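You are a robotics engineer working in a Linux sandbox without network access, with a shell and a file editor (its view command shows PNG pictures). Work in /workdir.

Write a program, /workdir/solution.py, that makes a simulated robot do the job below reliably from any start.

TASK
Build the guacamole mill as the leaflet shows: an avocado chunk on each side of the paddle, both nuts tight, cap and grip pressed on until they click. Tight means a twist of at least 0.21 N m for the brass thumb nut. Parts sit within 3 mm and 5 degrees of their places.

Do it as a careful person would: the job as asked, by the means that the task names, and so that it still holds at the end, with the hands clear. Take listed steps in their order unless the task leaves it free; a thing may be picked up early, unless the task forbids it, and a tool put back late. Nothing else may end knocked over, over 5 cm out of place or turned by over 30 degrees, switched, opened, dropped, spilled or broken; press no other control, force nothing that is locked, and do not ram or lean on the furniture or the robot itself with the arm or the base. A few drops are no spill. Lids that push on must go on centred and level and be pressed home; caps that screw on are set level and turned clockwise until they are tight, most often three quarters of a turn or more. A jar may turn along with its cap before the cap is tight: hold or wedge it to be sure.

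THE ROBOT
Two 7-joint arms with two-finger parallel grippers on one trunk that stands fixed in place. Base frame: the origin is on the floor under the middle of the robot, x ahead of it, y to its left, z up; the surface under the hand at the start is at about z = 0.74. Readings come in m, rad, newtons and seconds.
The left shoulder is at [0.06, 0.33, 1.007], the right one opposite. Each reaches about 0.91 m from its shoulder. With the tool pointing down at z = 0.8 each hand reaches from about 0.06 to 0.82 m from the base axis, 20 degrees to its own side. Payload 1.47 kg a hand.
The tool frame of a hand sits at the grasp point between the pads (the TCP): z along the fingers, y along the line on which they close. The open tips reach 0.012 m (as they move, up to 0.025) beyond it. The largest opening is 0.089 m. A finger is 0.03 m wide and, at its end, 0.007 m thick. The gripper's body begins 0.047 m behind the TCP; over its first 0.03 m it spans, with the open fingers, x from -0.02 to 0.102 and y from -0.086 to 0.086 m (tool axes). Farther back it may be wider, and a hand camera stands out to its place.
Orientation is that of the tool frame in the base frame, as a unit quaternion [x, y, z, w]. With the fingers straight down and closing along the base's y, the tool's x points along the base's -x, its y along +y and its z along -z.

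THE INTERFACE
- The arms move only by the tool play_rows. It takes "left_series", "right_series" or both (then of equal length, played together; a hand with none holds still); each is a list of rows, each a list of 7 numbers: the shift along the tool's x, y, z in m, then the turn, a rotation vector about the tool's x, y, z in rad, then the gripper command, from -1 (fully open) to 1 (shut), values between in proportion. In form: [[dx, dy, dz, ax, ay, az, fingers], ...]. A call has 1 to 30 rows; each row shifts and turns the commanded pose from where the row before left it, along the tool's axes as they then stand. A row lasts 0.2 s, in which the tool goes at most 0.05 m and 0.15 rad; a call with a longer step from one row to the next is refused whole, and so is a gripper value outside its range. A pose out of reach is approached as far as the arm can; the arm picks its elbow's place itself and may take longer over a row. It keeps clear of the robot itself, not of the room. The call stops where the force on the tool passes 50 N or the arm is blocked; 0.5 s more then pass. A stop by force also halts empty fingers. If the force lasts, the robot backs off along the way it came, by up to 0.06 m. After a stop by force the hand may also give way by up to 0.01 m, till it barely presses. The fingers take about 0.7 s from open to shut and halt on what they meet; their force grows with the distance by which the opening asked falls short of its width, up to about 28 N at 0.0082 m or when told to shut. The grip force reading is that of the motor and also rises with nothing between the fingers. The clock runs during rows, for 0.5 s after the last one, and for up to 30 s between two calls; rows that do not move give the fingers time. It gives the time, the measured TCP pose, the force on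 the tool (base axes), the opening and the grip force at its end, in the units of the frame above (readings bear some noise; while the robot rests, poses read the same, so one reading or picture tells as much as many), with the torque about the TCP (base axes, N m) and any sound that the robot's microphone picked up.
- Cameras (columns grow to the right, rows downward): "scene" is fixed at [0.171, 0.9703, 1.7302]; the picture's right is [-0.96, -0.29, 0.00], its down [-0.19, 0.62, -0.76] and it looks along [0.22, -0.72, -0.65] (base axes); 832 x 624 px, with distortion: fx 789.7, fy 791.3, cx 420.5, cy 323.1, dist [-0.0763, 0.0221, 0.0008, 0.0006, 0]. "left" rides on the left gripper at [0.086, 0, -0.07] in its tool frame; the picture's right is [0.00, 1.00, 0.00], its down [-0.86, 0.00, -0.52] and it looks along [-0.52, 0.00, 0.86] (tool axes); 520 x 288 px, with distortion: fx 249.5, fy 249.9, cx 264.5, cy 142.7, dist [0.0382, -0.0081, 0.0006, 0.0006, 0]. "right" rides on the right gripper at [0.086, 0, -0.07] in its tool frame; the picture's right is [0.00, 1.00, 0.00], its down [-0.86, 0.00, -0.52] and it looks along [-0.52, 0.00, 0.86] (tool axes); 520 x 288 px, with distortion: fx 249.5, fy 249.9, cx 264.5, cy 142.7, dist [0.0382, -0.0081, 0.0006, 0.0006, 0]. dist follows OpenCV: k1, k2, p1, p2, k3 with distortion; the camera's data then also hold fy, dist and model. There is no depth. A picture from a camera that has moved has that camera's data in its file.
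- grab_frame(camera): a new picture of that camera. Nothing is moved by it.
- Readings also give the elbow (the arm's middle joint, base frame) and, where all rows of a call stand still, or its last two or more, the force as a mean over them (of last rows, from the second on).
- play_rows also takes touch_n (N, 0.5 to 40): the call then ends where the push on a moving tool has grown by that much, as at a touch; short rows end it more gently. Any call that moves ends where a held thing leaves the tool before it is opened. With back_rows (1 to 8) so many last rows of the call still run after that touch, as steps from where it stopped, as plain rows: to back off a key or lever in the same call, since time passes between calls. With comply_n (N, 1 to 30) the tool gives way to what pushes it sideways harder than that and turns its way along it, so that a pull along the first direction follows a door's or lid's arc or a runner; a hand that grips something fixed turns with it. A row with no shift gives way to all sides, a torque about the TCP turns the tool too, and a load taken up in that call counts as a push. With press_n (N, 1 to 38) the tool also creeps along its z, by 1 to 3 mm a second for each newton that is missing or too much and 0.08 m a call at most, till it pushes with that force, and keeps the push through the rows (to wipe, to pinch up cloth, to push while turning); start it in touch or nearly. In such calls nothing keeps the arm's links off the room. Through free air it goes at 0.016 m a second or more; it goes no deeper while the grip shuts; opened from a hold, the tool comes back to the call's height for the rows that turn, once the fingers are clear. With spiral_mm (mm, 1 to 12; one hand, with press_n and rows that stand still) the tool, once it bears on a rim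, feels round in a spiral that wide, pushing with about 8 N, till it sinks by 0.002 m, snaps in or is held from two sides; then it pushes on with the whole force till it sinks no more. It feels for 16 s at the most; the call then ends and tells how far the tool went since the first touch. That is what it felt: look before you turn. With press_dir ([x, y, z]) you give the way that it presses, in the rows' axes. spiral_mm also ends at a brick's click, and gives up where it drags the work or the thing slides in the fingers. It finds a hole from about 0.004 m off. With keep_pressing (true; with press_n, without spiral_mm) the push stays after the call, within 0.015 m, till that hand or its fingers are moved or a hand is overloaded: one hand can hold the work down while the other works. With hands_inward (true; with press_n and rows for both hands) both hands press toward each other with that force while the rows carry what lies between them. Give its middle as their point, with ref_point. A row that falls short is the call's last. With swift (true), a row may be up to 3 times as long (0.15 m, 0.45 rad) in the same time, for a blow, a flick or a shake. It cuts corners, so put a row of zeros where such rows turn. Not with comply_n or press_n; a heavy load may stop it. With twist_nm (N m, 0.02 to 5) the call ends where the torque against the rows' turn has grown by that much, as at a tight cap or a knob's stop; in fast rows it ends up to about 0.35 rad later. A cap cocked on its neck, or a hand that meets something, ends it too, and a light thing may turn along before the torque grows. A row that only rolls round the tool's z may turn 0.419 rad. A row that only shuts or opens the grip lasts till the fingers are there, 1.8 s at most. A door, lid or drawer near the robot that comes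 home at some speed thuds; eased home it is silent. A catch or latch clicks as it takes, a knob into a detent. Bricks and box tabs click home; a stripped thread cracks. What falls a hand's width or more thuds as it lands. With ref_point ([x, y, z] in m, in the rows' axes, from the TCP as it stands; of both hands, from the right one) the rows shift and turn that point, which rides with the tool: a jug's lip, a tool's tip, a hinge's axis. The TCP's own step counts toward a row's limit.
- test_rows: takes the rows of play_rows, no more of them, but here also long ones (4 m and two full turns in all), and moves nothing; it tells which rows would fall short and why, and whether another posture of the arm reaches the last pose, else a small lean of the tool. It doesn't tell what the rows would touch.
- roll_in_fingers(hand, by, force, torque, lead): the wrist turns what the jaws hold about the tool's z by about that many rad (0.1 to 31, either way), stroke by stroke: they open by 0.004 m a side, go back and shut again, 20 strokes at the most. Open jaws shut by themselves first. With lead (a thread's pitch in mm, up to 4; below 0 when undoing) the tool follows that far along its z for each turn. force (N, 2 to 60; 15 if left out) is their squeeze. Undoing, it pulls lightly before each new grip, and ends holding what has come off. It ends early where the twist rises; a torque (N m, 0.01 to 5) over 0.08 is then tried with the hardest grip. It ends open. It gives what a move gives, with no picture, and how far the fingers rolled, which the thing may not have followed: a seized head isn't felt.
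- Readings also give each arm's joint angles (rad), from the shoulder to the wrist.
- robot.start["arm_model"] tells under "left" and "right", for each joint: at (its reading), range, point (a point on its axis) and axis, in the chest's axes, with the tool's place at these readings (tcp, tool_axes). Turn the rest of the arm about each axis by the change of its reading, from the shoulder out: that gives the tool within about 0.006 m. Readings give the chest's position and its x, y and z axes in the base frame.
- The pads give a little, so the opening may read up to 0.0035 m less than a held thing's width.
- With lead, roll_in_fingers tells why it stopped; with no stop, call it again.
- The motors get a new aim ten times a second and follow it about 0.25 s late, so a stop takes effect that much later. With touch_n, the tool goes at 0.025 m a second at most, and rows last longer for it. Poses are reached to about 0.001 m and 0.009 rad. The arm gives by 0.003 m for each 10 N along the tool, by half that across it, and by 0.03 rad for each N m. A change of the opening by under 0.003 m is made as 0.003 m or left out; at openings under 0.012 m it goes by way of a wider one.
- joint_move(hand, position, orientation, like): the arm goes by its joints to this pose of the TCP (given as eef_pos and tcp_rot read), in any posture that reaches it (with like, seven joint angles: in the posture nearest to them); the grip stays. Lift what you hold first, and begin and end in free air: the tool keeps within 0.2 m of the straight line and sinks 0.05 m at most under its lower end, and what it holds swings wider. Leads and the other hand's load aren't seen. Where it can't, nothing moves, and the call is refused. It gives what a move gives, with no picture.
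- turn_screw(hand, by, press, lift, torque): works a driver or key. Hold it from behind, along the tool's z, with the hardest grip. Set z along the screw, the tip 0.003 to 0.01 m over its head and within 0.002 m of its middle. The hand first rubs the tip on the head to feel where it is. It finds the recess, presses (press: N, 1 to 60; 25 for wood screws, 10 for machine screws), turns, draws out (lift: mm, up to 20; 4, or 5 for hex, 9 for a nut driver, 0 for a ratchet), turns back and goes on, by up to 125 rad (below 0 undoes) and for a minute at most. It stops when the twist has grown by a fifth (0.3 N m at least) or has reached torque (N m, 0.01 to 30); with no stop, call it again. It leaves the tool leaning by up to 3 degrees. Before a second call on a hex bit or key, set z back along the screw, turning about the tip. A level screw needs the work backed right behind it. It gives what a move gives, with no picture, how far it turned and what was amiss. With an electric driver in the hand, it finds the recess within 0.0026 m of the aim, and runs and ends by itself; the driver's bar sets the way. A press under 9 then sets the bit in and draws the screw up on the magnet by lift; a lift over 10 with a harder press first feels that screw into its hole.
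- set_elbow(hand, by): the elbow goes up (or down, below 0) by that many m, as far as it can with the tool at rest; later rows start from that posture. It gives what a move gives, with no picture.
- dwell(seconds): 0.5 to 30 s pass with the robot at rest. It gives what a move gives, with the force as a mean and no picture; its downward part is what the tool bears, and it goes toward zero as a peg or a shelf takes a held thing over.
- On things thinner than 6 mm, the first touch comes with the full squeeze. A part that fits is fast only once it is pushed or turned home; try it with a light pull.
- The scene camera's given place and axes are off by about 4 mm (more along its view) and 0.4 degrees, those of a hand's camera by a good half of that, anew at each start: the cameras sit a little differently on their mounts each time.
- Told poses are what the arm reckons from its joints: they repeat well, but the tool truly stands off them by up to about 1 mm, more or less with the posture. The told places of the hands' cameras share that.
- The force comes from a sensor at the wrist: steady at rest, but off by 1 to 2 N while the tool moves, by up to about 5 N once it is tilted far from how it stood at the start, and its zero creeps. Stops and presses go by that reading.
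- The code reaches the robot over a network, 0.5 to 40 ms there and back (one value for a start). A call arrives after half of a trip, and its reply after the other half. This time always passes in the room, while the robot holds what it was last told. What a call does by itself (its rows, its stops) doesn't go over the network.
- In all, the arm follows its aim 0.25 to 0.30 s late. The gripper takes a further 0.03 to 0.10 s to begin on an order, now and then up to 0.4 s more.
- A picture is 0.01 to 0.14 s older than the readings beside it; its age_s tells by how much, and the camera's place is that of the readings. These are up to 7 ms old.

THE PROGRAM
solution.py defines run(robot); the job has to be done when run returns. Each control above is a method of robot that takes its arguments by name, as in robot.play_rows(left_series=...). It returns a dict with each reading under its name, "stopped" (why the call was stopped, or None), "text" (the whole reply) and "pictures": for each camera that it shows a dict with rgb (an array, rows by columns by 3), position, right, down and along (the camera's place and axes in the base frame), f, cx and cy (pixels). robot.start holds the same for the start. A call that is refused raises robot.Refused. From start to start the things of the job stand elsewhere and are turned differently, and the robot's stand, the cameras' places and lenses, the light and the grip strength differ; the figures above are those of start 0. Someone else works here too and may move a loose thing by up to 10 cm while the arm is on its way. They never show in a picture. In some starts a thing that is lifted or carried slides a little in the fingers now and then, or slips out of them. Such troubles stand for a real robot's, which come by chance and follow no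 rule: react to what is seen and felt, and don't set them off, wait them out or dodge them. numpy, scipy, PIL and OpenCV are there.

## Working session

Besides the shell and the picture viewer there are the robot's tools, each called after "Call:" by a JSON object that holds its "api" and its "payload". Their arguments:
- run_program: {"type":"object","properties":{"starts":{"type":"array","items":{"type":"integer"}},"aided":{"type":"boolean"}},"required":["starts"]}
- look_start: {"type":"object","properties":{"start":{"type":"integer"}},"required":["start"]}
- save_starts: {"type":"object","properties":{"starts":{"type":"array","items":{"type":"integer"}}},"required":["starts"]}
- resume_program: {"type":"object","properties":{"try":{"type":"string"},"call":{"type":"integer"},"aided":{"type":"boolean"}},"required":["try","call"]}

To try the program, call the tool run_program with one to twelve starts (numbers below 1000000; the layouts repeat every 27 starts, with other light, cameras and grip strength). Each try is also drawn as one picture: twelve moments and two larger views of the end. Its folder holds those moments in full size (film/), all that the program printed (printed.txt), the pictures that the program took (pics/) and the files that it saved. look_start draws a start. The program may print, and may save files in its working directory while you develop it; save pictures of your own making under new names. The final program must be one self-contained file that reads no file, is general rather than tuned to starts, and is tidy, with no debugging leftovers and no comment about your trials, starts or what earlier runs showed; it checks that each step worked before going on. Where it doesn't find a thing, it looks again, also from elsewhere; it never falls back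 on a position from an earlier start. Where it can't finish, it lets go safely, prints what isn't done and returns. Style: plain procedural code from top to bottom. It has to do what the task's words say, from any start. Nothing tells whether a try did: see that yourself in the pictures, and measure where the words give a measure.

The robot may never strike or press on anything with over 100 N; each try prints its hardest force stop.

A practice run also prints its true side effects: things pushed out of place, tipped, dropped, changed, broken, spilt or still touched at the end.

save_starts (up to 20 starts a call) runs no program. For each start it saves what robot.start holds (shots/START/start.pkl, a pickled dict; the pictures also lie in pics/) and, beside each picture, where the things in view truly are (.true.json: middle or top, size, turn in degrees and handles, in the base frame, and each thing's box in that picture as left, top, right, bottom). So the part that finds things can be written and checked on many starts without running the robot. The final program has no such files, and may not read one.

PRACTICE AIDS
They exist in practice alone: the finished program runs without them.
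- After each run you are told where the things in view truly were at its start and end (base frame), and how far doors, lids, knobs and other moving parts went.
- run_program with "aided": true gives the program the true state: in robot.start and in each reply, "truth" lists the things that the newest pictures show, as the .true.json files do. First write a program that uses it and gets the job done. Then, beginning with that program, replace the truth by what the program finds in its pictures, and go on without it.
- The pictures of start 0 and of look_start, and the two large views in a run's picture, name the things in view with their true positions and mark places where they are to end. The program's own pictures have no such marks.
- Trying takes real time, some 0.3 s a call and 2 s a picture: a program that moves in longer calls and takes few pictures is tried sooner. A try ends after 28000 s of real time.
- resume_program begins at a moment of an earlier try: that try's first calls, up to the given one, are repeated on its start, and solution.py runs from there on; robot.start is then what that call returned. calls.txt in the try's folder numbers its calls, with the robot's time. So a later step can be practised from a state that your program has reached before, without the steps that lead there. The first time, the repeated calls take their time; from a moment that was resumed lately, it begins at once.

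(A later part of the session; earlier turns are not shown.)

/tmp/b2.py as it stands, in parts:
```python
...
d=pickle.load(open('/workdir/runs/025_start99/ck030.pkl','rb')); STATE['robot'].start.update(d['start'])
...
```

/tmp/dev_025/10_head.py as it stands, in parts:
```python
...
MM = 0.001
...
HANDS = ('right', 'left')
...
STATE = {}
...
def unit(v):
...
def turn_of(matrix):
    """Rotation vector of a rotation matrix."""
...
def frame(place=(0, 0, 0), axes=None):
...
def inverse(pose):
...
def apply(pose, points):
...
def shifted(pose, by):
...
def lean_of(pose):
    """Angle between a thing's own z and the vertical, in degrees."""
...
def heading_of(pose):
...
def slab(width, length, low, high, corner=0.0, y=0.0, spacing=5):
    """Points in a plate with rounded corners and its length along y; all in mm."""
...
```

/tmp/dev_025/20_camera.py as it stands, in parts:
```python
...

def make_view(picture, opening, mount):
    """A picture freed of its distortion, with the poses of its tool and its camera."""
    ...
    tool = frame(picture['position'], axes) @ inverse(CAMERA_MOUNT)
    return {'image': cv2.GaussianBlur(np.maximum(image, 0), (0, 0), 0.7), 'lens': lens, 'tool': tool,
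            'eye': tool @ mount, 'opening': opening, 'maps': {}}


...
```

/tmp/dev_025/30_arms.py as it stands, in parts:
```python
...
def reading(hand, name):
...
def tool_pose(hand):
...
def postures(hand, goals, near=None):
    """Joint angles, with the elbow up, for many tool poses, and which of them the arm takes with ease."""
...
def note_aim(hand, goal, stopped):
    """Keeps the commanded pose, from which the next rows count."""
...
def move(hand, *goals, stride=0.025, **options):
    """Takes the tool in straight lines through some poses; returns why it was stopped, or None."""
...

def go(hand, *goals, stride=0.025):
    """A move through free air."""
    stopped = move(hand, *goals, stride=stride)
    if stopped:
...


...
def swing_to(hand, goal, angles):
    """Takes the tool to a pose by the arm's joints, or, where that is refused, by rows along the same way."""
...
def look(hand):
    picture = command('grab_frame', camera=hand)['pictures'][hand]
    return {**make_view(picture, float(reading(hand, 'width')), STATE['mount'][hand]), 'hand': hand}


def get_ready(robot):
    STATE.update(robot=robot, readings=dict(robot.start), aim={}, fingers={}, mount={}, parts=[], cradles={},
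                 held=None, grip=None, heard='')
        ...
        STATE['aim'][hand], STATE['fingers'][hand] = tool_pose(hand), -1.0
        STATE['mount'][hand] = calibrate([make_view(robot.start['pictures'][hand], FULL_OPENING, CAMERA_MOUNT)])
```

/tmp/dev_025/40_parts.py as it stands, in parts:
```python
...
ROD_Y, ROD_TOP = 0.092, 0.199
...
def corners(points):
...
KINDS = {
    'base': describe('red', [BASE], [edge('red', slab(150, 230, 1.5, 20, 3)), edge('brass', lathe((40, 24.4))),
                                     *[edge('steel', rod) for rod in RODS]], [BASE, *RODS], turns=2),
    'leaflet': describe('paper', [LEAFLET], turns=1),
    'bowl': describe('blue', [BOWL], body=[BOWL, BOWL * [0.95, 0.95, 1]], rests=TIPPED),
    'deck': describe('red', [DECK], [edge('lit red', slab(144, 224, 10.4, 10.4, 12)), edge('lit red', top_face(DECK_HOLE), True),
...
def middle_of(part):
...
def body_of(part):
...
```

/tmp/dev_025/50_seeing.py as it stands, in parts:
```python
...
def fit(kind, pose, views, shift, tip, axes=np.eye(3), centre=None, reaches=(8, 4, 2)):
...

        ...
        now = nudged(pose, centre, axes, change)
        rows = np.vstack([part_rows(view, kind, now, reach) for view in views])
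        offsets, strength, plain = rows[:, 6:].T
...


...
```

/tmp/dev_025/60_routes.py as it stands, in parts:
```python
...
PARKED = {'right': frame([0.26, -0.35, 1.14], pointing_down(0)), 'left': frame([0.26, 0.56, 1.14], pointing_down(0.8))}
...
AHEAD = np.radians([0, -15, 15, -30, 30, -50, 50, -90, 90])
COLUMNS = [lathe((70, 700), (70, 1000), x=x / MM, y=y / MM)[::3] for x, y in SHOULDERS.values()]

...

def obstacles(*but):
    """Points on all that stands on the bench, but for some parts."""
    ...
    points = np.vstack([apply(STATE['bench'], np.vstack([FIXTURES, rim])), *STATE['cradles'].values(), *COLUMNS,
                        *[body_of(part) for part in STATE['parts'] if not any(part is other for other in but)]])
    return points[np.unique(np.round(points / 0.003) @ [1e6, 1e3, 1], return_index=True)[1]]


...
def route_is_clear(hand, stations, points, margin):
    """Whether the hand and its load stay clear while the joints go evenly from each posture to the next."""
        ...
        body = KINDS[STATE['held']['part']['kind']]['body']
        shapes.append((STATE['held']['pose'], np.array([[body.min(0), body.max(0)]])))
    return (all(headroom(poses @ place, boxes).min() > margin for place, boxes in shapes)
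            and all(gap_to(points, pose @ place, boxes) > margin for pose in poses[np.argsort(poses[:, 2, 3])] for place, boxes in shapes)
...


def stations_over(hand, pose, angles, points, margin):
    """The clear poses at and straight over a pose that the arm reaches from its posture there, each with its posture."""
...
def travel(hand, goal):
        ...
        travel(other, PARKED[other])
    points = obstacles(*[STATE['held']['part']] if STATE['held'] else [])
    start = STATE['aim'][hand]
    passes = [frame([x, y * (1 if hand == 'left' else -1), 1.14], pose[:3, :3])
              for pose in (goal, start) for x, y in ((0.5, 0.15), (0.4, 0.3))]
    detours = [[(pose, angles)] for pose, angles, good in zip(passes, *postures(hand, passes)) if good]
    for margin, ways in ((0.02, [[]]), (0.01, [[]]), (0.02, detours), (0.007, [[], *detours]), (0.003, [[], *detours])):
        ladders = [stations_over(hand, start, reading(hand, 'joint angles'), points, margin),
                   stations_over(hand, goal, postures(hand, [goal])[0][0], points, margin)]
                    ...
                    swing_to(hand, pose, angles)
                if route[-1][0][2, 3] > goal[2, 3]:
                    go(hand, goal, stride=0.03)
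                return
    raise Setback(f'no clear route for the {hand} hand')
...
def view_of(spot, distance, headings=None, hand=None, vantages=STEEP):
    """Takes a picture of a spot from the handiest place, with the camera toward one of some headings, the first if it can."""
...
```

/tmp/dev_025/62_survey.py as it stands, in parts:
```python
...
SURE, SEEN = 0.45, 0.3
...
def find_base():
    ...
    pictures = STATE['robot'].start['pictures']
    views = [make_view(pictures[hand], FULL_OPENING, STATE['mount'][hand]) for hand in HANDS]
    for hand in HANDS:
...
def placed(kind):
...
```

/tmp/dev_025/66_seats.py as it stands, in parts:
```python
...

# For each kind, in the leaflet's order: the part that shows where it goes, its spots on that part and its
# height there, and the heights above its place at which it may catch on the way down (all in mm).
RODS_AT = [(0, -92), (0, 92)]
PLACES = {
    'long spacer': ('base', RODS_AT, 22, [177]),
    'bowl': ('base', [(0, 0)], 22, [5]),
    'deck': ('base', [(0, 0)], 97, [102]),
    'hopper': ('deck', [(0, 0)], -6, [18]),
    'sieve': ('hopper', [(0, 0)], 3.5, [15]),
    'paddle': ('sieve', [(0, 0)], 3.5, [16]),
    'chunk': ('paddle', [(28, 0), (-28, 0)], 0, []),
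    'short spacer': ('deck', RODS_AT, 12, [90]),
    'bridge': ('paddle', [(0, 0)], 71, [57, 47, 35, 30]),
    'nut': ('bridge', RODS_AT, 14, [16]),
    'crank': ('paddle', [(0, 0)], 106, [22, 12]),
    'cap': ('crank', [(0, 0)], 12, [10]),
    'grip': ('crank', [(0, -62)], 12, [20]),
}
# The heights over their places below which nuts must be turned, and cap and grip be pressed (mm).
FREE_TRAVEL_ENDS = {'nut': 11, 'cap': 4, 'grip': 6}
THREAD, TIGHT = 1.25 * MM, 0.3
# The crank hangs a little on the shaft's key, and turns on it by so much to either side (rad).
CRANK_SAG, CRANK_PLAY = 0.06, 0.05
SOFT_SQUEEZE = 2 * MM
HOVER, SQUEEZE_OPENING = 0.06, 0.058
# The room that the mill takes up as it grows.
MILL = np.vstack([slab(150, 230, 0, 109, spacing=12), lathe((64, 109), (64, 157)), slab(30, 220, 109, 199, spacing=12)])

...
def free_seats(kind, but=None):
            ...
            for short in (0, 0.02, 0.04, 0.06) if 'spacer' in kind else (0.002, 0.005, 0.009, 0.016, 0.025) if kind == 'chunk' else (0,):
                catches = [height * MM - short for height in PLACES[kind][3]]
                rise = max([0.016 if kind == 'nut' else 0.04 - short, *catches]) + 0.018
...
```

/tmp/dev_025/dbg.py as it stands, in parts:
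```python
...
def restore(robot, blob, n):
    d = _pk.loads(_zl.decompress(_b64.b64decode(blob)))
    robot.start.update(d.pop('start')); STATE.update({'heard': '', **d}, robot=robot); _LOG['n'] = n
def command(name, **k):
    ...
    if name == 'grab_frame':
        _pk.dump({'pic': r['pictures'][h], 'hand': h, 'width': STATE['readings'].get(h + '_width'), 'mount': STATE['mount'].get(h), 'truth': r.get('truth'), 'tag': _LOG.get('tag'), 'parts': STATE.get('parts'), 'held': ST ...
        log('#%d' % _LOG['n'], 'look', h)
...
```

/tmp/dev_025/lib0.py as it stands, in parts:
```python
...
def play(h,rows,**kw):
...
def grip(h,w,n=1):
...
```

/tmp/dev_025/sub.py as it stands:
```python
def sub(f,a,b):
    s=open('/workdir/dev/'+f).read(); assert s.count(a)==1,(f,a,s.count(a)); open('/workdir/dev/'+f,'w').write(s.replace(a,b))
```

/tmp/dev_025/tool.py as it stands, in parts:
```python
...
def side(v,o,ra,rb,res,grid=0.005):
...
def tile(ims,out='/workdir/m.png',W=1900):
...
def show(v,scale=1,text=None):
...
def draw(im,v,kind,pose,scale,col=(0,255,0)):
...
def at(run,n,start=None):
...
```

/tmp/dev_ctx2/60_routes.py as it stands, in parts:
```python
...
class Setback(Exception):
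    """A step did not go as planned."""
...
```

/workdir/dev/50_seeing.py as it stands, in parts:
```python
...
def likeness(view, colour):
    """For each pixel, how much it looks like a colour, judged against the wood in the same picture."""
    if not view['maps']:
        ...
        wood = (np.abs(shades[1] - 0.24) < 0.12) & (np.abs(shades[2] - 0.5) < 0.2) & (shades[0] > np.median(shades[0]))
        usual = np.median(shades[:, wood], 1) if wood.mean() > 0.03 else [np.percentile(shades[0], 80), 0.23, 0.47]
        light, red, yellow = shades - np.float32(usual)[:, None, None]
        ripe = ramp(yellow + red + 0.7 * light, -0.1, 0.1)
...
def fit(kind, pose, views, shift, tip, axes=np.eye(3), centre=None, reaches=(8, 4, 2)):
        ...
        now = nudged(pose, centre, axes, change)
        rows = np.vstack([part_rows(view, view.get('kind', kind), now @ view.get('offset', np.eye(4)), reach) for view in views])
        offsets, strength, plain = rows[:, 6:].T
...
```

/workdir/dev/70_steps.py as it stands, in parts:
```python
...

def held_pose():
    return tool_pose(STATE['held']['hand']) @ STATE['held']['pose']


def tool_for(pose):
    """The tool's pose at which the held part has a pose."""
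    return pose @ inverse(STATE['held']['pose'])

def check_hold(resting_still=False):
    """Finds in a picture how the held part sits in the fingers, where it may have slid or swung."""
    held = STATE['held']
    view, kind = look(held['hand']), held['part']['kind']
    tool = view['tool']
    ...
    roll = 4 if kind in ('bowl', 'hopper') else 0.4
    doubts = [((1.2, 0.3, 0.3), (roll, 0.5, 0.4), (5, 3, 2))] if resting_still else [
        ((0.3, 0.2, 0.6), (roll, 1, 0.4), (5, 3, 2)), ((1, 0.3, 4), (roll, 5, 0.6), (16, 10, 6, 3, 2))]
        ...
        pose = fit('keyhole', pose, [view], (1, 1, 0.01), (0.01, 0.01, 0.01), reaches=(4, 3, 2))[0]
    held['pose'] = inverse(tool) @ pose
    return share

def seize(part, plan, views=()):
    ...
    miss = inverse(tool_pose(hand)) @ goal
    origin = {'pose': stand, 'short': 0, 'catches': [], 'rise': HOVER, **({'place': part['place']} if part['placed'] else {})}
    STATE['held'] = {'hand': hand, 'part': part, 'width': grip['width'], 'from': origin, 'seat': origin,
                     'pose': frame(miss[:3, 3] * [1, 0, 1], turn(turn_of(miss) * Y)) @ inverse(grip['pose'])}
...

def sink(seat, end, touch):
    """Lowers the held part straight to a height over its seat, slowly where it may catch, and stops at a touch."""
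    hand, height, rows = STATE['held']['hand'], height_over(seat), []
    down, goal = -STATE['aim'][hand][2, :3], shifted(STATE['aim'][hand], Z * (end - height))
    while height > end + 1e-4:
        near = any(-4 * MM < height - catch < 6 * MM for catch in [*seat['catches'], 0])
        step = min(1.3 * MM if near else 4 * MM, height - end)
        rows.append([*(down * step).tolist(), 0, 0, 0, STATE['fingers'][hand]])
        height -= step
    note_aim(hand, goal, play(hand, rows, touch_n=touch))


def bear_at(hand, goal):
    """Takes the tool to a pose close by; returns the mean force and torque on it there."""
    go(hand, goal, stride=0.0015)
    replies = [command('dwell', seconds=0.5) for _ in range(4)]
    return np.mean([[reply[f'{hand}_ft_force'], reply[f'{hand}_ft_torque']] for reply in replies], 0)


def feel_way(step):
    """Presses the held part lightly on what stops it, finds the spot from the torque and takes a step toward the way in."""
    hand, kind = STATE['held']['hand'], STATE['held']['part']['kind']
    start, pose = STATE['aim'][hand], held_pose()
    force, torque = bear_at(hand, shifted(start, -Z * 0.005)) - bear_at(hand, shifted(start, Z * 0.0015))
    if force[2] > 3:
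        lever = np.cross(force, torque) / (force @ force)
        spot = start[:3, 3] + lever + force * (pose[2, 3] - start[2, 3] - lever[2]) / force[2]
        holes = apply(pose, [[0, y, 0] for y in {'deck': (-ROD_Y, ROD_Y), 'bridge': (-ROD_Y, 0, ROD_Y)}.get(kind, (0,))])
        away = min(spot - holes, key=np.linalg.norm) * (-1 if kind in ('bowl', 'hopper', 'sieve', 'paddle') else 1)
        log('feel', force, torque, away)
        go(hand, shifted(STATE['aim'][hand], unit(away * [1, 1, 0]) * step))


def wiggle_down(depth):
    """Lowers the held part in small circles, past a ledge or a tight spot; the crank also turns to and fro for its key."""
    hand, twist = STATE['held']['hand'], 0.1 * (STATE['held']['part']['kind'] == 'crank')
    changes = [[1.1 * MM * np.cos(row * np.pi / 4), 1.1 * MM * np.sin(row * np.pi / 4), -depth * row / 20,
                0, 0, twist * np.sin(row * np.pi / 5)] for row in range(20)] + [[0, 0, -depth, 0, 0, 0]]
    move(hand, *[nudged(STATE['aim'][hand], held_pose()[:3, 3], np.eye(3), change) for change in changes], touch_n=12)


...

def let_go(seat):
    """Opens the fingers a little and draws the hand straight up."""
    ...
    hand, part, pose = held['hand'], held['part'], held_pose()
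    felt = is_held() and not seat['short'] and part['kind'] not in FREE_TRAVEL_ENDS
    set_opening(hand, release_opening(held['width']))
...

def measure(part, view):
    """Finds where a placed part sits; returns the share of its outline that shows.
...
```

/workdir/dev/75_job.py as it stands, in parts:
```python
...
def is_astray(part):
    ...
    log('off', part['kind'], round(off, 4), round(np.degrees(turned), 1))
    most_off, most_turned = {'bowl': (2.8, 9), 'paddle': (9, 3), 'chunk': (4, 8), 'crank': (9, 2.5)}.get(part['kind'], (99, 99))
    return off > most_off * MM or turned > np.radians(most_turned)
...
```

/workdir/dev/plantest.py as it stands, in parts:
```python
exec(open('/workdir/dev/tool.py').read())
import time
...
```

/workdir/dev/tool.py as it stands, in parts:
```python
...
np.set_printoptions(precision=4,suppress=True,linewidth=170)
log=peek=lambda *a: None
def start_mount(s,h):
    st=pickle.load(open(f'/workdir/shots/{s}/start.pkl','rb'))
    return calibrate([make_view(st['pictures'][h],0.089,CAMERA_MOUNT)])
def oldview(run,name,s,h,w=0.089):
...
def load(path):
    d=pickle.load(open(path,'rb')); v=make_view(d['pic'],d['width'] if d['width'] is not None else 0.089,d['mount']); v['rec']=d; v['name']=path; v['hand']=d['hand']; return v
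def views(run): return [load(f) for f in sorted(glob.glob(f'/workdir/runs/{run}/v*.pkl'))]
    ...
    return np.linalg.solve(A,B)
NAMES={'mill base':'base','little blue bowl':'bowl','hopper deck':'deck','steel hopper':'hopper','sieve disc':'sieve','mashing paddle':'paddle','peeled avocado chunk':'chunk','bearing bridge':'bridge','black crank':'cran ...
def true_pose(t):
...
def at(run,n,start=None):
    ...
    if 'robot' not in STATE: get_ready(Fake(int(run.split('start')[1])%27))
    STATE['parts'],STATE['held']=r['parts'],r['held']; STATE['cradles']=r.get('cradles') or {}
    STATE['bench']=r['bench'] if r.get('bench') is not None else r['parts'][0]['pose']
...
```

```bash
cd /workdir; cat > /tmp/e1.py <<'E'
exec(open('/workdir/dev/sub.py').read())
# wood reference
sub('50_seeing.py','''    """For each pixel, how much it looks like a colour, judged against the wood in the same picture."""''',
'''    """For each pixel, how much it looks like a colour, judged against the wood as that camera last saw it from above."""''')
sub('50_seeing.py','''        usual = np.median(shades[:, wood], 1) if wood.mean() > 0.03 else [np.percentile(shades[0], 80), 0.23, 0.47]
''','''        if wood.mean() > 0.03 and view['eye'][2, 2] < -0.6:
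            STATE['wood'][view['hand']] = np.median(shades[:, wood], 1)
        usual = STATE['wood'].get(view['hand'], [np.percentile(shades[0], 80), 0.23, 0.47])
''')
sub('20_camera.py','def make_view(picture, opening, mount):','def make_view(hand, picture, opening, mount):')
sub('20_camera.py',"""    return {'image': cv2.GaussianBlur(np.maximum(image, 0), (0, 0), 0.7), 'lens': lens, 'tool': tool,
            'eye': tool @ mount, 'opening': opening, 'maps': {}}""","""    return {'image': cv2.GaussianBlur(np.maximum(image, 0), (0, 0), 0.7), 'lens': lens, 'tool': tool,
            'eye': tool @ mount, 'hand': hand, 'opening': opening, 'maps': {}}""")
sub('30_arms.py',"""    return {**make_view(picture, float(reading(hand, 'width')), STATE['mount'][hand]), 'hand': hand}""",
"""    return make_view(hand, picture, float(reading(hand, 'width')), STATE['mount'][hand])""")
sub('30_arms.py',"aim={}, fingers={}, mount={}, parts=[], cradles={},","aim={}, fingers={}, mount={}, wood={}, parts=[], cradles={},")
sub('30_arms.py',"calibrate([make_view(robot.start","calibrate([make_view(hand, robot.start")
sub('62_survey.py',"make_view(pictures[hand],","make_view(hand, pictures[hand],")
sub('tool.py',"v=make_view(d['pic'],","v=make_view(d['hand'],d['pic'],")
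sub('tool.py',"calibrate([make_view(st[","calibrate([make_view(h,st[")
sub('tool.py',"log=peek=lambda *a: None","log=peek=lambda *a: None\nSTATE['wood']={}")
sub('50_seeing.py',"part_rows(view, view.get('kind', kind), now @ view.get('offset', np.eye(4)), reach)","part_rows(view, kind, now, reach)")
sub('dbg.py',"STATE.update({'heard': '', **d}, robot=robot)","STATE.update({'heard': '', 'wood': {}, **d}, robot=robot)")
sub('dbg.py',"'cradles': STATE.get('cradles')}","'cradles': STATE.get('cradles'), 'wood': dict(STATE['wood'])}")
sub('tool.py',"STATE['cradles']=r.get('cradles') or {}","STATE['cradles']=r.get('cradles') or {}; STATE['wood'].update(r.get('wood') or {})")
E
python3 /tmp/e1.py; cat > /tmp/b6.py <<'E'
exec(open('/workdir/dev/tool.py').read())
run='025_start84'; ims=[]
for ref,n in ((64,69),(95,100),(154,159)):
    for keep in (0,1):
        v=at(run,ref); STATE['wood'].clear(); likeness(v,'red'); w=STATE['wood']['right']
        if not keep: STATE['wood'].clear()
        v=at(run,n); H=STATE['held']; H['sag']=0
        log=lambda *a: print('   ',*a); look=lambda h:v
        print(n,keep,w,v['eye'][2,2]); check_hold()
    im=show(v,1.2); draw(im,v,'long spacer',v['tool']@H['pose'],1.2); ims+=[im,cv2.resize(np.uint8(255*likeness(v,'black'))[...,None].repeat(3,2),None,fx=1.2,fy=1.2)]
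tile(ims,W=1300)
E
python3 /tmp/b6.py
```

```text
69 0 [4.8413 0.3257 0.5563] 0.2842851299292116
    in hand 0.83 [ 0.0003 -0.0002  0.0004] [-0.1055 -0.2929 -0.0032]
    in hand 0.89 [ 0.0018 -0.0002  0.0006] [-0.0779 -1.2515 -0.0244]
69 1 [4.8413 0.3257 0.5563] 0.2842851299292116
    in hand 1.0 [ 0.0003 -0.0002  0.0004] [-0.0649 -0.2862 -0.0034]
    in hand 1.0 [ 0.002  -0.0002  0.0006] [-0.062  -1.3507 -0.0237]
100 0 [4.7069 0.3262 0.5571] 0.27684620167086077
    in hand 0.84 [-0.0004 -0.0001  0.0001] [ 0.0001  0.7225 -0.0093]
    in hand 0.84 [ 0.0003 -0.0001  0.0002] [ 0.0327  0.3667 -0.015 ]
100 1 [4.7069 0.3262 0.5571] 0.27684620167086077
    in hand 0.91 [-0.0004 -0.0001  0.0001] [ 0.0199  0.7692 -0.0111]
    in hand 0.93 [ 0.0004 -0.0001  0.0003] [ 0.0383  0.3618 -0.0019]
159 0 [4.8525 0.3258 0.5562] 0.29627480196274575
    in hand 0.34 [ 0.0004 -0.0011 -0.    ] [-0.8624 -0.3931 -0.0497]
    in hand 0.44 [-0.0037 -0.0013 -0.0005] [-0.8292  6.3392  0.1188]
159 1 [4.8525 0.3258 0.5562] 0.29627480196274575
    in hand 0.45 [ 0.0002 -0.0011 -0.0006] [-0.9066 -0.1163 -0.0502]
    in hand 0.44 [ 0.0044 -0.001  -0.005 ] [-0.5193 -4.5934 -0.0416]
```

View /workdir/m.png

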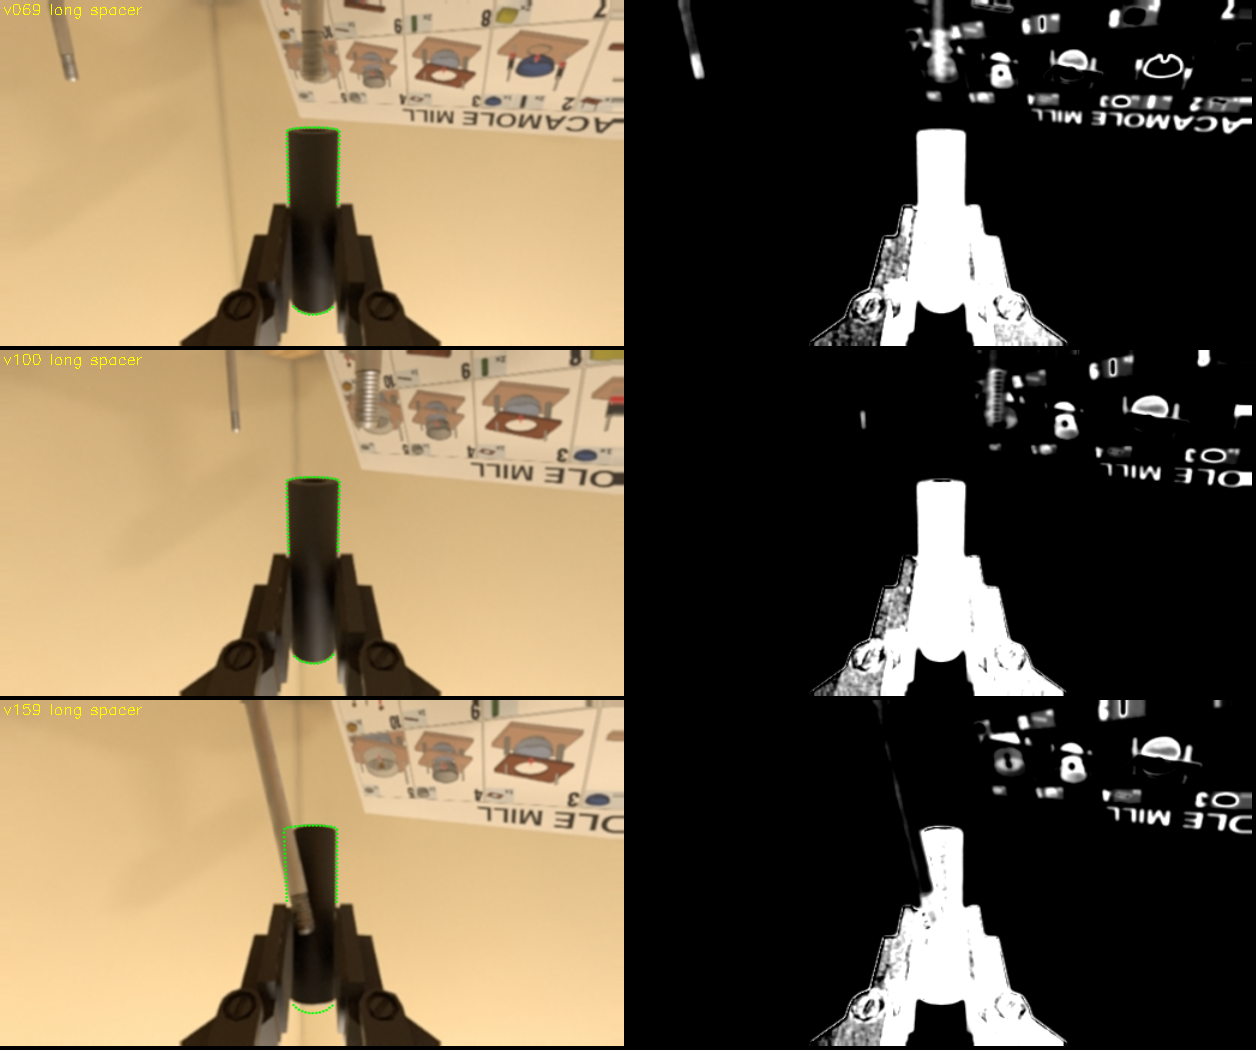

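```bash
cd /workdir; cat > /tmp/e2.py <<'E'
exec(open('/workdir/dev/sub.py').read())
import re
# ---- routes
sub('60_routes.py','''def obstacles(*but):''','''def bulk_of(part):
    """The points of a part that the hand keeps clear of; a spacer on its side may be rolled away a little."""
    points = body_of(part)
    if 'spacer' in part['kind'] and lean_of(part['pose']) > 80:
        aside = unit(np.cross(part['pose'][:3, 2], Z))
        points -= 0.3 * np.outer((points - middle_of(part)) @ aside, aside)
    return points


def obstacles(*but):''')
sub('60_routes.py',"*[body_of(part) for part in STATE['parts'] if not any","*[bulk_of(part) for part in STATE['parts'] if not any")
sub('60_routes.py','''        shapes.append((STATE['held']['pose'], np.array([[body.min(0), body.max(0)]])))
''','''        strips = np.array_split(body[body[:, 1].argsort()], 8)
        shapes.append((STATE['held']['pose'], np.array([[strip.min(0), strip.max(0)] for strip in strips])))
''')
sub('60_routes.py','''COLUMNS = [''','''# The room round the mill into which someone may push it while a hand is on its way.
MILL_YARD = slab(300, 380, 0, 199, corner=75, spacing=24)
COLUMNS = [''')
sub('60_routes.py','''    points = obstacles(*[STATE['held']['part']] if STATE['held'] else [])
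    start = STATE['aim'][hand]
''','''    things = obstacles(*[STATE['held']['part']] if STATE['held'] else [])
    with_yard = np.vstack([things, apply(placed('base')[0]['pose'], MILL_YARD)])
    start = STATE['aim'][hand]
''')
sub('60_routes.py','''    for margin, ways in ((0.02, [[]]), (0.01, [[]]), (0.02, detours), (0.007, [[], *detours]), (0.003, [[], *detours])):
''','''    for points, margin, ways in ((with_yard, 0.02, [[]]), (things, 0.02, [[]]), (things, 0.01, [[]]), (things, 0.02, detours),
                                 (things, 0.007, [[], *detours]), (things, 0.003, [[], *detours])):
''')
sub('60_routes.py','''                if route[-1][0][2, 3] > goal[2, 3]:
                    go(hand, goal, stride=0.03)
''','''                if route[-1][0][2, 3] > goal[2, 3] and route_is_clear(hand, ladders[1][0][1:] * 2, with_yard, 0.01):
                    go(hand, goal, stride=0.03)
                elif route[-1][0][2, 3] > goal[2, 3]:
                    go(hand, goal, stride=0.005, touch_n=8)
''')
sub('30_arms.py','''def go(hand, *goals, stride=0.025):
    """A move through free air."""
    stopped = move(hand, *goals, stride=stride)''','''def go(hand, *goals, **options):
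    """A move through free air."""
    stopped = move(hand, *goals, **options)''')
E
python3 /tmp/e2.py; sed -n '/^def travel/,/^def hands_for/p' dev/60_routes.py
```

```text
def travel(hand, goal):
    """Takes the tool to a pose by the lowest clear route: straight up, across by the joints, straight down."""
    other = HANDS[hand == 'right']
    if np.linalg.norm(STATE['aim'][other][:3, 3] - PARKED[other][:3, 3]) > 0.01 and goal is not PARKED[hand]:
        travel(other, PARKED[other])
    things = obstacles(*[STATE['held']['part']] if STATE['held'] else [])
    with_yard = np.vstack([things, apply(placed('base')[0]['pose'], MILL_YARD)])
    start = STATE['aim'][hand]
    passes = [frame([x, y * (1 if hand == 'left' else -1), 1.14], pose[:3, :3])
              for pose in (goal, start) for x, y in ((0.5, 0.15), (0.4, 0.3))]
    detours = [[(pose, angles)] for pose, angles, good in zip(passes, *postures(hand, passes)) if good]
    for points, margin, ways in ((with_yard, 0.02, [[]]), (things, 0.02, [[]]), (things, 0.01, [[]]), (things, 0.02, detours),
                                 (things, 0.007, [[], *detours]), (things, 0.003, [[], *detours])):
        ladders = [stations_over(hand, start, reading(hand, 'joint angles'), points, margin),
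                   stations_over(hand, goal, postures(hand, [goal])[0][0], points, margin)]
        rungs = {tuple(sum(pose[2, 3] < height for pose, _ in ladder[:-1]) for ladder in ladders)
                 for height in np.arange(0.75, 1.3, 0.025)} if all(ladders) else ()
        for route in [[ladders[0][up], *way, ladders[1][down]] for way in ways for up, down in sorted(rungs)]:
            if route_is_clear(hand, [angles for _, angles in route], points, margin):
                if route[0][0][2, 3] > start[2, 3]:
                    go(hand, route[0][0], stride=0.03)
                for pose, angles in route[1:]:
                    swing_to(hand, pose, angles)
                if route[-1][0][2, 3] > goal[2, 3] and route_is_clear(hand, ladders[1][0][1:] * 2, with_yard, 0.01):
                    go(hand, goal, stride=0.03)
                elif route[-1][0][2, 3] > goal[2, 3]:
                    go(hand, goal, stride=0.005, touch_n=8)
                return
    raise Setback(f'no clear route for the {hand} hand')


def hands_for(spot):
```

```bash
cd /workdir; cat > /tmp/e3.py <<'E'
exec(open('/workdir/dev/sub.py').read())
s=open('/workdir/dev/60_routes.py').read()
a=s.index('def travel(hand, goal):'); b=s.index('def hands_for')
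s=s[:a]+'''def find_route(hand, goal, points, margin, detour):
    """The lowest clear route from straight over the tool to straight over a pose, as poses with postures, or None."""
    start, ways = STATE['aim'][hand], [[]]
    if detour:
        passes = [frame([x, y * (1 if hand == 'left' else -1), 1.14], pose[:3, :3])
                  for pose in (goal, start) for x, y in ((0.5, 0.15), (0.4, 0.3))]
        ways += [[(pose, angles)] for pose, angles, good in zip(passes, *postures(hand, passes)) if good]
    ladders = [stations_over(hand, start, reading(hand, 'joint angles'), points, margin),
               stations_over(hand, goal, postures(hand, [goal])[0][0], points, margin)]
    rungs = {tuple(sum(pose[2, 3] < height for pose, _ in ladder[:-1]) for ladder in ladders)
             for height in np.arange(0.75, 1.3, 0.025)} if all(ladders) else ()
    routes = [[ladders[0][up], *way, ladders[1][down]] for way in ways for up, down in sorted(rungs)]
    return next((route for route in routes if route_is_clear(hand, [angles for _, angles in route], points, margin)), None)


def travel(hand, goal):
    """Takes the tool to a pose: straight up, across by the joints, straight down; near the mill, from high up and slowly."""
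    other = HANDS[hand == 'right']
    if np.linalg.norm(STATE['aim'][other][:3, 3] - PARKED[other][:3, 3]) > 0.01 and goal is not PARKED[hand]:
        travel(other, PARKED[other])
    points, yard = obstacles(*[STATE['held']['part']] if STATE['held'] else []), apply(placed('base')[0]['pose'], MILL_YARD)
    near_mill = not route_is_clear(hand, postures(hand, [goal] * 2)[0], yard, 0.03)
    route = near_mill and find_route(hand, goal, np.vstack([points, yard]), 0.014, False)
    for margin, detour in ((0.02, False), (0.01, False), (0.02, True), (0.007, True), (0.003, True)):
        route = route or find_route(hand, goal, points, margin, detour)
    if not route:
        raise Setback(f'no clear route for the {hand} hand')
    if route[0][0][2, 3] > STATE['aim'][hand][2, 3]:
        go(hand, route[0][0], stride=0.03)
    for pose, angles in route[1:]:
        swing_to(hand, pose, angles)
    if route[-1][0][2, 3] > goal[2, 3]:
        go(hand, goal, **{'stride': 0.005, 'touch_n': 8} if near_mill else {'stride': 0.03})


'''+s[b:]
s=s.replace("corner=75, spacing=24)","corner=75, spacing=20)")
open('/workdir/dev/60_routes.py','w').write(s)

# ---- holding
sub('70_steps.py','''def held_pose():
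    return tool_pose(STATE['held']['hand']) @ STATE['held']['pose']
''','''def held_pose():
    held = STATE['held']
    return shifted(tool_pose(held['hand']) @ held['pose'], Z * held['higher'])
''')
sub('70_steps.py',"    return pose @ inverse(STATE['held']['pose'])","    return shifted(pose, -Z * STATE['held']['higher']) @ inverse(STATE['held']['pose'])")
sub('70_steps.py','''    """Finds in a picture how the held part sits in the fingers, where it may have slid or swung."""''',
'''    """Finds in a picture how the held part sits in the fingers, where it may have slid or swung.

    While the part still rests on the bench, this also tells how much higher it is than camera and arm make it out."""''')
sub('70_steps.py',"[((1.2, 0.3, 0.3), (roll, 0.5, 0.4), (5, 3, 2))] if resting_still","[((0.3, 0.3, 1.3), (roll, 0.5, 0.4), (5, 3, 2))] if resting_still")
sub('70_steps.py',"""    held['pose'] = inverse(tool) @ pose
    return share""","""    if resting_still:
        held['higher'] = (tool @ held['pose'] - pose)[2, 3]
    held['pose'] = inverse(tool) @ pose
    return share""")
sub('70_steps.py',"'width': grip['width'], 'from': origin, 'seat': origin,","'width': grip['width'], 'from': origin, 'seat': origin, 'higher': 0.0,")

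# ---- lowering
s=open('/workdir/dev/70_steps.py').read()
a=s.index('def sink(seat'); b=s.index('def let_go')
s=s[:a]+'''def sink(seat, end, touch):
    """Lowers the held part straight to a height over its seat, slowly where it may catch; returns whether it met something."""
    hand, height, rows = STATE['held']['hand'], height_over(seat), []
    down, goal = -STATE['aim'][hand][2, :3], shifted(STATE['aim'][hand], Z * (end - height))
    while height > end + 1e-4:
        near = any(-4 * MM < height - catch < 6 * MM for catch in [*seat['catches'], 0])
        step = min(1.3 * MM if near else 4 * MM, height - end)
        rows.append([*(down * step).tolist(), 0, 0, 0, STATE['fingers'][hand]])
        height -= step
    stopped = play(hand, rows, touch_n=touch)
    note_aim(hand, goal, stopped)
    return bool(stopped)


def push_on_part():
    """The force on the held part, beyond what the tool bore with it in free air."""
    return reading(STATE['held']['hand'], 'ft_force') - STATE['held']['weight']


def peck_in(seat, play_room, lever):
    """Taps the held part down at the likeliest spots not yet tried, till it goes in; its seat then lies there.

    With a lever, the distance from the part's middle at which it has to fit, its turn is searched too."""
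    hand, start, pose = STATE['held']['hand'], STATE['aim'][STATE['held']['hand']], held_pose()
    axes = np.c_[np.cross(unit(start[:3, 1] * [1, 1, 0]), Z), unit(start[:3, 1] * [1, 1, 0]), Z]
    across_hole, turned = np.linspace(-4.5, 4.5, 31) * MM, np.linspace(-1.6, 1.6, 9) * MM if lever else [0]
    spots = np.stack(np.meshgrid(across_hole, across_hole, turned), -1).reshape(-1, 3)
    odds = np.exp(-np.linalg.norm(spots / MM / [1.1, 0.75, 0.45], axis=1))
    for _ in range(PECKS):
        spot = spots[odds.argmax()]
        above = nudged(start, pose[:3, 3], axes, [*spot[:2], 2 * MM, 0, 0, spot[2] / (lever or 1)])
        raised = shifted(STATE['aim'][hand], Z * (above[2, 3] - STATE['aim'][hand][2, 3]))
        go(hand, raised, above, above, shifted(above, -Z * 5.5 * MM), stride=0.003)
        check_still_held()
        moved = held_pose()[:3, 3] - pose[:3, 3]
        reached = np.r_[moved @ axes[:, :2], turn_of(held_pose() @ inverse(pose))[2] * lever]
        log('peck', spot * 1000, reached * 1000, round(moved[2] * 1000, 1), push_on_part())
        if push_on_part()[2] < 2.5 or moved[2] < -2.7 * MM:
            seat['pose'] = shifted(seat['pose'], (held_pose() - seat['pose'])[:3, 3] * [1, 1, 0])
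            return
        for centre, share in ((reached, 0.8), (spot, 0.3)):
            odds *= 1 - share * np.exp(-(np.linalg.norm(spots - centre, axis=1) / play_room) ** 4)
    raise Setback(f"the {STATE['held']['part']['kind']} does not find its way in")


def wiggle_down(depth):
    """Lowers the held part in small circles, past a ledge or a tight spot."""
    hand = STATE['held']['hand']
    ways = [[1.3 * MM * np.cos(row * np.pi / 4), 1.3 * MM * np.sin(row * np.pi / 4), -depth * row / 16] for row in range(16)]
    move(hand, *[shifted(STATE['aim'][hand], way) for way in [*ways, -Z * depth]], touch_n=12)


def slide_down(seat, end, enough):
    """Lowers the held part toward a height over its seat till it is low enough, and works it in where it catches.

    Returns whether it has come to bear on something."""
    kind, lowest, stalls = STATE['held']['part']['kind'], np.inf, 0
    last_catch = min(seat['catches'], default=-np.inf)
    while stalls < (4 if seat['catches'] else 1):
        on_rods = kind in ON_RODS and height_over(seat) < last_catch - 3 * MM
        touched = sink(seat, end, touch=2.5 if kind == 'chunk' else 9 if on_rods else 4)
        height = height_over(seat)
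        log('height', round(height, 4), held_pose()[:2, 3] - seat['pose'][:2, 3], touched)
        check_still_held()
        if height < enough:
            return touched
        stalls, lowest = (stalls + 1) * (height > lowest - 1.5 * MM), min(lowest, height)
        catch = min(seat['catches'], key=lambda catch: abs(height - catch), default=np.inf)
        if stalls and abs(height - catch) < 3.5 * MM:
            peck_in(seat, seat['catches'][catch], LEVERS.get(kind, 0) * (catch == last_catch))
        elif stalls and seat['catches']:
            wiggle_down(min(height - end, 0.006))
    raise Setback(f'the {kind} does not go into its place')


def line_up(seat, height):
    """Lowers the held part to a height over its seat in short steps, and takes up what the arm strays from its aim."""
    hand = STATE['held']['hand']
    for rest in (0.004, 0.002, 0):
        go(hand, shifted(seat['pose'], Z * (height + rest)) @ inverse(held_pose()) @ STATE['aim'][hand], stride=0.002)
        log('line', held_pose()[:3, 3] - seat['pose'][:3, 3], np.degrees(turn_of(held_pose() @ inverse(seat['pose']))))


def is_on_rod():
    """Whether something holds the spacer in the fingers from the side."""
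    hand, along = STATE['held']['hand'], placed('base')[0]['pose'][:3, 1]
    start = STATE['aim'][hand]
    for way in (2, -2, 3.5, -3.5):
        if np.linalg.norm(push_on_part()[:2]) > 1.3:
            break
        go(hand, shifted(start, along * way * MM), stride=0.002)
    held_aside = np.linalg.norm(push_on_part()[:2]) > 1.3
    log('rod', push_on_part(), way)
    if STATE['aim'][hand] is not start:
        go(hand, start, stride=0.002)
    return held_aside


def lower_into(seat):
    """Lowers the held part into its seat. The bridge goes onto the paddle's shaft first, and with it to the rods."""
    held = STATE['held']
    hand, kind, top = held['hand'], held['part']['kind'], max([0.002, *seat['catches']])
    go(hand, *[tool_for(shifted(seat['pose'], Z * (top + height))) for height in (0.016, 0.01)], stride=0.004, touch_n=8)
    held['weight'] = reading(hand, 'ft_force')
    if 'place' not in seat:
        slide_down(seat, 0 if seat['short'] else -2.5 * MM, 2.5 * MM)
        return
    line_up(seat, top + 3 * MM)
    if kind == 'bridge':
        to_rods = (placed('deck')[0]['pose'] - seat['pose'])[:3, 3] * [1, 1, 0]
        slide_down(seat, 0.043, 0.045)
        line_up(seat, 0.037)
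        slide_down(seat, 0.0315, 0.033)
        go(hand, shifted(STATE['aim'][hand], to_rods), stride=0.001)
    end = 0 if seat['short'] else 2 * MM if kind == 'grip' else -6 * MM
    borne = slide_down(seat, end, LOW_ENOUGH.get(kind, 3.5) * MM)
    if end < 0 and not borne or 'spacer' in kind and not is_on_rod():
        raise Setback(f'the {kind} meets nothing where it should go')
    if kind == 'nut' and height_over(seat) < 3 * MM:
        raise Setback('the nut slides down the rod without taking its thread')


'''+s[b:]
open('/workdir/dev/70_steps.py','w').write(s)

s=open('/workdir/dev/66_seats.py').read()
a=s.index('# For each kind, in the leaflet'); b=s.index('THREAD, TIGHT')
s=s[:a]+'''RODS_AT = [(0, -92), (0, 92)]
# For each kind, in the leaflet's order: the part that shows where it goes, its spots on that part, its height there,
# and the heights above its place at which it may catch on the way down, each with the play that it has (all in mm).
PLACES = {
    'long spacer': ('base', RODS_AT, 22, {177: 0.8}),
    'bowl': ('base', [(0, 0)], 22, {5: 1.2}),
    'deck': ('base', [(0, 0)], 97, {102: 0.8}),
    'hopper': ('deck', [(0, 0)], -6, {18: 1.2}),
    'sieve': ('hopper', [(0, 0)], 3.5, {15: 1.2}),
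    'paddle': ('sieve', [(0, 0)], 3.5, {16: 0.8}),
    'chunk': ('paddle', [(28, 0), (-28, 0)], 0, {}),
    'short spacer': ('deck', RODS_AT, 12, {90: 0.8}),
    'bridge': ('paddle', [(0, 0)], 71, {57: 2, 47: 1.2, 35.5: 0.7, 31: 0.8}),
    'nut': ('bridge', RODS_AT, 14, {16: 0.8}),
    'crank': ('paddle', [(0, 0)], 106, {22: 0.9, 12: 0.7}),
    'cap': ('crank', [(0, 0)], 12, {10: 0.8}),
    'grip': ('crank', [(0, -62)], 12, {20: 0.8}),
}
ON_RODS = ('long spacer', 'deck', 'short spacer', 'bridge')
# For parts that fit only when rightly turned: how far from their middle a turn takes up their play.
LEVERS = {'deck': ROD_Y, 'bridge': ROD_Y, 'crank': 0.016}
PECKS = 45
# The heights over their places under which parts have found their way in, to be let go, turned or pressed (mm).
LOW_ENOUGH = {'bowl': 2.2, 'nut': 11, 'cap': 4, 'grip': 6}
'''+s[b:]
s=s.replace("catches = [height * MM - short for height in PLACES[kind][3]]","catches = {height * MM - short: room * MM for height, room in PLACES[kind][3].items()}")
s=s.replace("'catches': [], 'rise'","'catches': {}, 'rise'")
open('/workdir/dev/66_seats.py','w').write(s)
sub('70_steps.py',"'catches': [], 'rise'","'catches': {}, 'rise'")
sub('70_steps.py',"part['kind'] not in FREE_TRAVEL_ENDS","part['kind'] not in ('nut', 'cap', 'grip')")

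# ---- looking at the mill
s=open('/workdir/dev/70_steps.py').read()
a=s.index('def measure(part')
s=s[:a]+'''def uncovered(part, view):
    """A picture with the outlines of the parts that sit over a placed part."""
    later = [*PLACES][['base', *PLACES].index(part['kind']):]
    above = [other for kind in later if kind not in ('paddle', 'sieve') for other in placed(kind)]
    return {**view, 'hidden': [outline(view, corners(body_of(other)))[3] for other in above]}


def carry_along(part, pose):
    """Gives a placed part a new pose. The plates go with the rods, so all that is built moves with them;
    cap and grip move with the crank."""
    change = pose @ inverse(part['pose'])
    along = ['base', *PLACES] if part['kind'] in ('base', 'deck', 'bridge') else ['cap', 'grip'] * (part['kind'] == 'crank')
    for other in STATE['parts']:
        if other is part or other['placed'] and other['kind'] in along:
            other['pose'] = change @ other['pose']


def measure(part, view):
    """Finds where a placed part sits; returns the share of its outline that shows."""
    spin = 4 if KINDS[part['kind']]['turns'] < 3 else 0.01
    if part['kind'] == 'paddle' and placed('bridge'):
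        pose, share = fit('shaft', part['pose'], [view], (2, 2, 0.01), (0.01, 0.01, 0.01), reaches=(5, 3, 2))
    else:
        pose, share = fit(part['kind'], part['pose'], [uncovered(part, view)], (3, 3, 0.2), (0.02, 0.02, spin), reaches=(8, 5, 3, 2))
    log('measure', part['kind'], round(share, 2), pose[:3, 3], pose[:3, 3] - part['pose'][:3, 3], round(np.degrees(heading_of(pose)), 1))
    if share > SEEN:
        carry_along(part, pose)
        part['seen by'] = view['hand']
    return share


def find_mill_again(plate, view):
    """Searches a picture for the mill's big plate round where it was. A part that was let go last may have stayed behind."""
    shifts, doubt = np.linspace(-0.105, 0.105, 7), ((20, 20, 0.2), (0.02, 0.02, 8))
    guesses = [nudged(plate['pose'], plate['pose'][:3, 3], np.eye(3), [x, y, 0, 0, 0, spin])
               for x in shifts for y in shifts for spin in np.radians(np.linspace(-36, 36, 7))]
    rough = sorted([fit(plate['kind'], guess, [view], *doubt, reaches=(16, 6)) for guess in guesses], key=lambda one: -one[1])
    pose, share = max([fit(plate['kind'], guess, [view], *doubt) for guess, _ in rough[:12]], key=lambda one: one[1])
    log('mill again', round(share, 2), pose[:3, 3] - plate['pose'][:3, 3], round(np.degrees(heading_of(pose)), 1))
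    fresh = [(part, part['pose']) for part in STATE['parts'] if part['placed'] and not part.get('home', True)]
    if share > SEEN:
        carry_along(plate, pose)
    for part, before in fresh:
        if part['kind'] in ('bowl', 'chunk'):
            part['pose'] = max(part['pose'], before, key=lambda pose: fit(part['kind'], pose, [view], (3, 3, 1), (1, 1, 3))[1])


def inspect(hand, kinds, heading=0):
    """Looks at the mill from above; measures its plates, the paddle or the crank, and the placed parts of some kinds."""
    plate = (placed('deck') or placed('base'))[0]
    for count in range(3):
        view = view_of(apply((placed('bridge') or [plate])[0]['pose'], Z * 0.02), 0.22, heading + AHEAD, hand)
        plate['score'] = measure(plate, view)
        if plate['score'] > 0.55:
            break
        if count == 2:
            raise Setback('the mill is not to be seen where it was')
        find_mill_again(plate, view_of(apply(plate['pose'], Z * 0.02), 0.36, count * np.pi / 2 + AHEAD, hand))
    kinds = {*kinds, 'bridge', 'crank' if placed('crank') else 'paddle'} - {plate['kind']}
    for kind in sorted(kinds, key=['base', 'bridge', *PLACES].index):
        for part in placed(kind):
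            part['score'] = measure(part, view)
'''
open('/workdir/dev/70_steps.py','w').write(s)
sub('75_job.py',".get(part['kind'], (99, 99))",".get(part['kind'], (15, 90))")
E
python3 /tmp/e3.py; dev/build.sh dev/dbg.py
cat > /tmp/b7.py <<'E'
exec(open('/workdir/dev/tool.py').read())
import re,time
for run in ('023_start65','025_start93','025_start113'):
    L=open(f'runs/{run}/log.txt').read().split('\n'); out=[]
    for i,l in enumerate(L[:-1]):
        m=re.search(r'#(\d+) look (\w+)',l)
        if m and 'measure bridge' in L[i+1]:
            v=at(run,int(m[1])); likeness(v,'red'); out.append('%s %s %.2f'%(m[1],v['rec']['tag'],measure(placed('deck')[0],v)))
    print(run,out)
E
python3 /tmp/b7.py
```

```text
2018 solution.py
023_start65 ['441 bridge 0.91', '448 nut 0.89', '478 nut 0.88', '535 nut 0.88', '653 crank 0.91', '701 crank 0.89', '727 cap 0.89', '760 grip 0.89', '791 cap 0.88', '803 cap 0.89', '805 grip 0.90', '822 grip 0.88', '838 grip 0.88', '854 grip 0.87', '870 grip 0.87', '886 grip 0.86']
025_start93 ['562 bridge 0.96', '597 nut 0.95', '632 nut 0.96', '658 crank 0.96', '664 cap 0.97', '688 cap 0.94', '695 grip 0.95', '721 grip 0.95', '738 crank 0.95', '740 grip 0.93']
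025_start113 []
```

```bash
cd /workdir; cat > /tmp/b8.py <<'E'
exec(open('/workdir/dev/tool.py').read())
import time
log=lambda *a: print('   ',*a)
for run,n in (('025_start84',85),('025_start84',144)):
    v=at(run,n); likeness(v,'red'); t=time.time(); print([ (t['centre'],t['yaw']) for t in v['rec']['truth'] if t['name']=='mill base'],placed('base')[0]['pose'][:3,3])
    find_mill_again(placed('base')[0],v); print(time.time()-t)
rng=np.random.default_rng(0)
for run,n in (('025_start93',562),('025_start93',721),('025_start93',187),('023_start65',805)):
  for k in range(2):
    v=at(run,n); likeness(v,'red'); t=time.time(); p=placed('deck')[0]; a=rng.uniform(0,6.3); d=np.r_[0.09*np.cos(a),0.09*np.sin(a),0,0,0,rng.uniform(-.5,.5)]
    carry_along(p,nudged(p['pose'],p['pose'][:3,3],np.eye(3),d)); print(-d[:2])
    find_mill_again(p,v); print(time.time()-t)
E
python3 /tmp/b8.py; python3 /tmp/b2.py 2>&1 | awk '$4>0 || NF<6'
```

```text
[([0.565, -0.05, 0.852], -90.0)] [ 0.5655 -0.0498  0.7518]
    mill again 0.96 [-0.0001  0.     -0.    ] -0.1
2.5632152557373047
[([0.596, -0.023, 0.852], -73.0)] [ 0.5654 -0.0498  0.7518]
    mill again 0.92 [ 0.0302  0.027  -0.    ] 17.4
2.5361669063568115
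[0.0579 0.0689]
    mill again 0.37 [ 0.0585  0.0686 -0.    ] -179.8
1.8806147575378418
[-0.087 -0.023]
    mill again 0.37 [-0.0865 -0.0232  0.    ] -179.8
1.7453346252441406
[-0.036   0.0825]
    mill again 0.37 [-0.0353  0.0838 -0.    ] -179.4
1.7585525512695312
[0.07   0.0566]
    mill again 0.37 [ 0.0707  0.058  -0.    ] -179.4
1.5739476680755615
[0.0864 0.0252]
    mill again 0.83 [0.0861 0.0251 0.0002] -179.7
1.519378662109375
[-0.0373  0.0819]
    mill again 0.83 [-0.0377  0.0819  0.0002] -179.7
1.8453640937805176
[-0.0572  0.0695]
    mill again 0.39 [-0.0575  0.07    0.    ] -179.4
1.9088160991668701
[0.0104 0.0894]
    mill again 0.39 [0.0101 0.09   0.    ] -179.4
1.8872008323669434
[ 0.8045 -0.4495  0.7496]
5 14 reach 6 best gap any 0.0020 reachable 0.0000 gap/hr 0.0 0.0021715231407386515
6 14 reach 5 best gap any 0.0020 reachable 0.0000 gap/hr 0.0 0.0021715231407386515
9 18 reach 8 best gap any 0.0015 reachable 0.0000 gap/hr 0.0 0.0021715231407386515
10 18 reach 5 best gap any 0.0015 reachable 0.0000 gap/hr 0.0 0.0021715231407386515
11 18 reach 4 best gap any 0.0030 reachable 0.0030 gap/hr 0.0030184481 0.0035766445184415296
12 18 reach 3 best gap any 0.0030 reachable 0.0030 gap/hr 0.0030184481 0.0035766445184415296
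[ 0.8064 -0.4177  0.7496]
5 14 reach 6 best gap any 0.0020 reachable 0.0000 gap/hr 0.0 0.0022803640172002204
6 14 reach 5 best gap any 0.0020 reachable 0.0000 gap/hr 0.0 0.0022803640172002204
9 18 reach 7 best gap any 0.0015 reachable 0.0000 gap/hr 0.0 0.0022803640172001094
10 18 reach 6 best gap any 0.0015 reachable 0.0000 gap/hr 0.0 0.0022803640172001094
11 18 reach 5 best gap any 0.0030 reachable 0.0030 gap/hr 0.0029908903 0.003418691281512065
12 18 reach 5 best gap any 0.0030 reachable 0.0030 gap/hr 0.0029908903 0.003418691281512065
```

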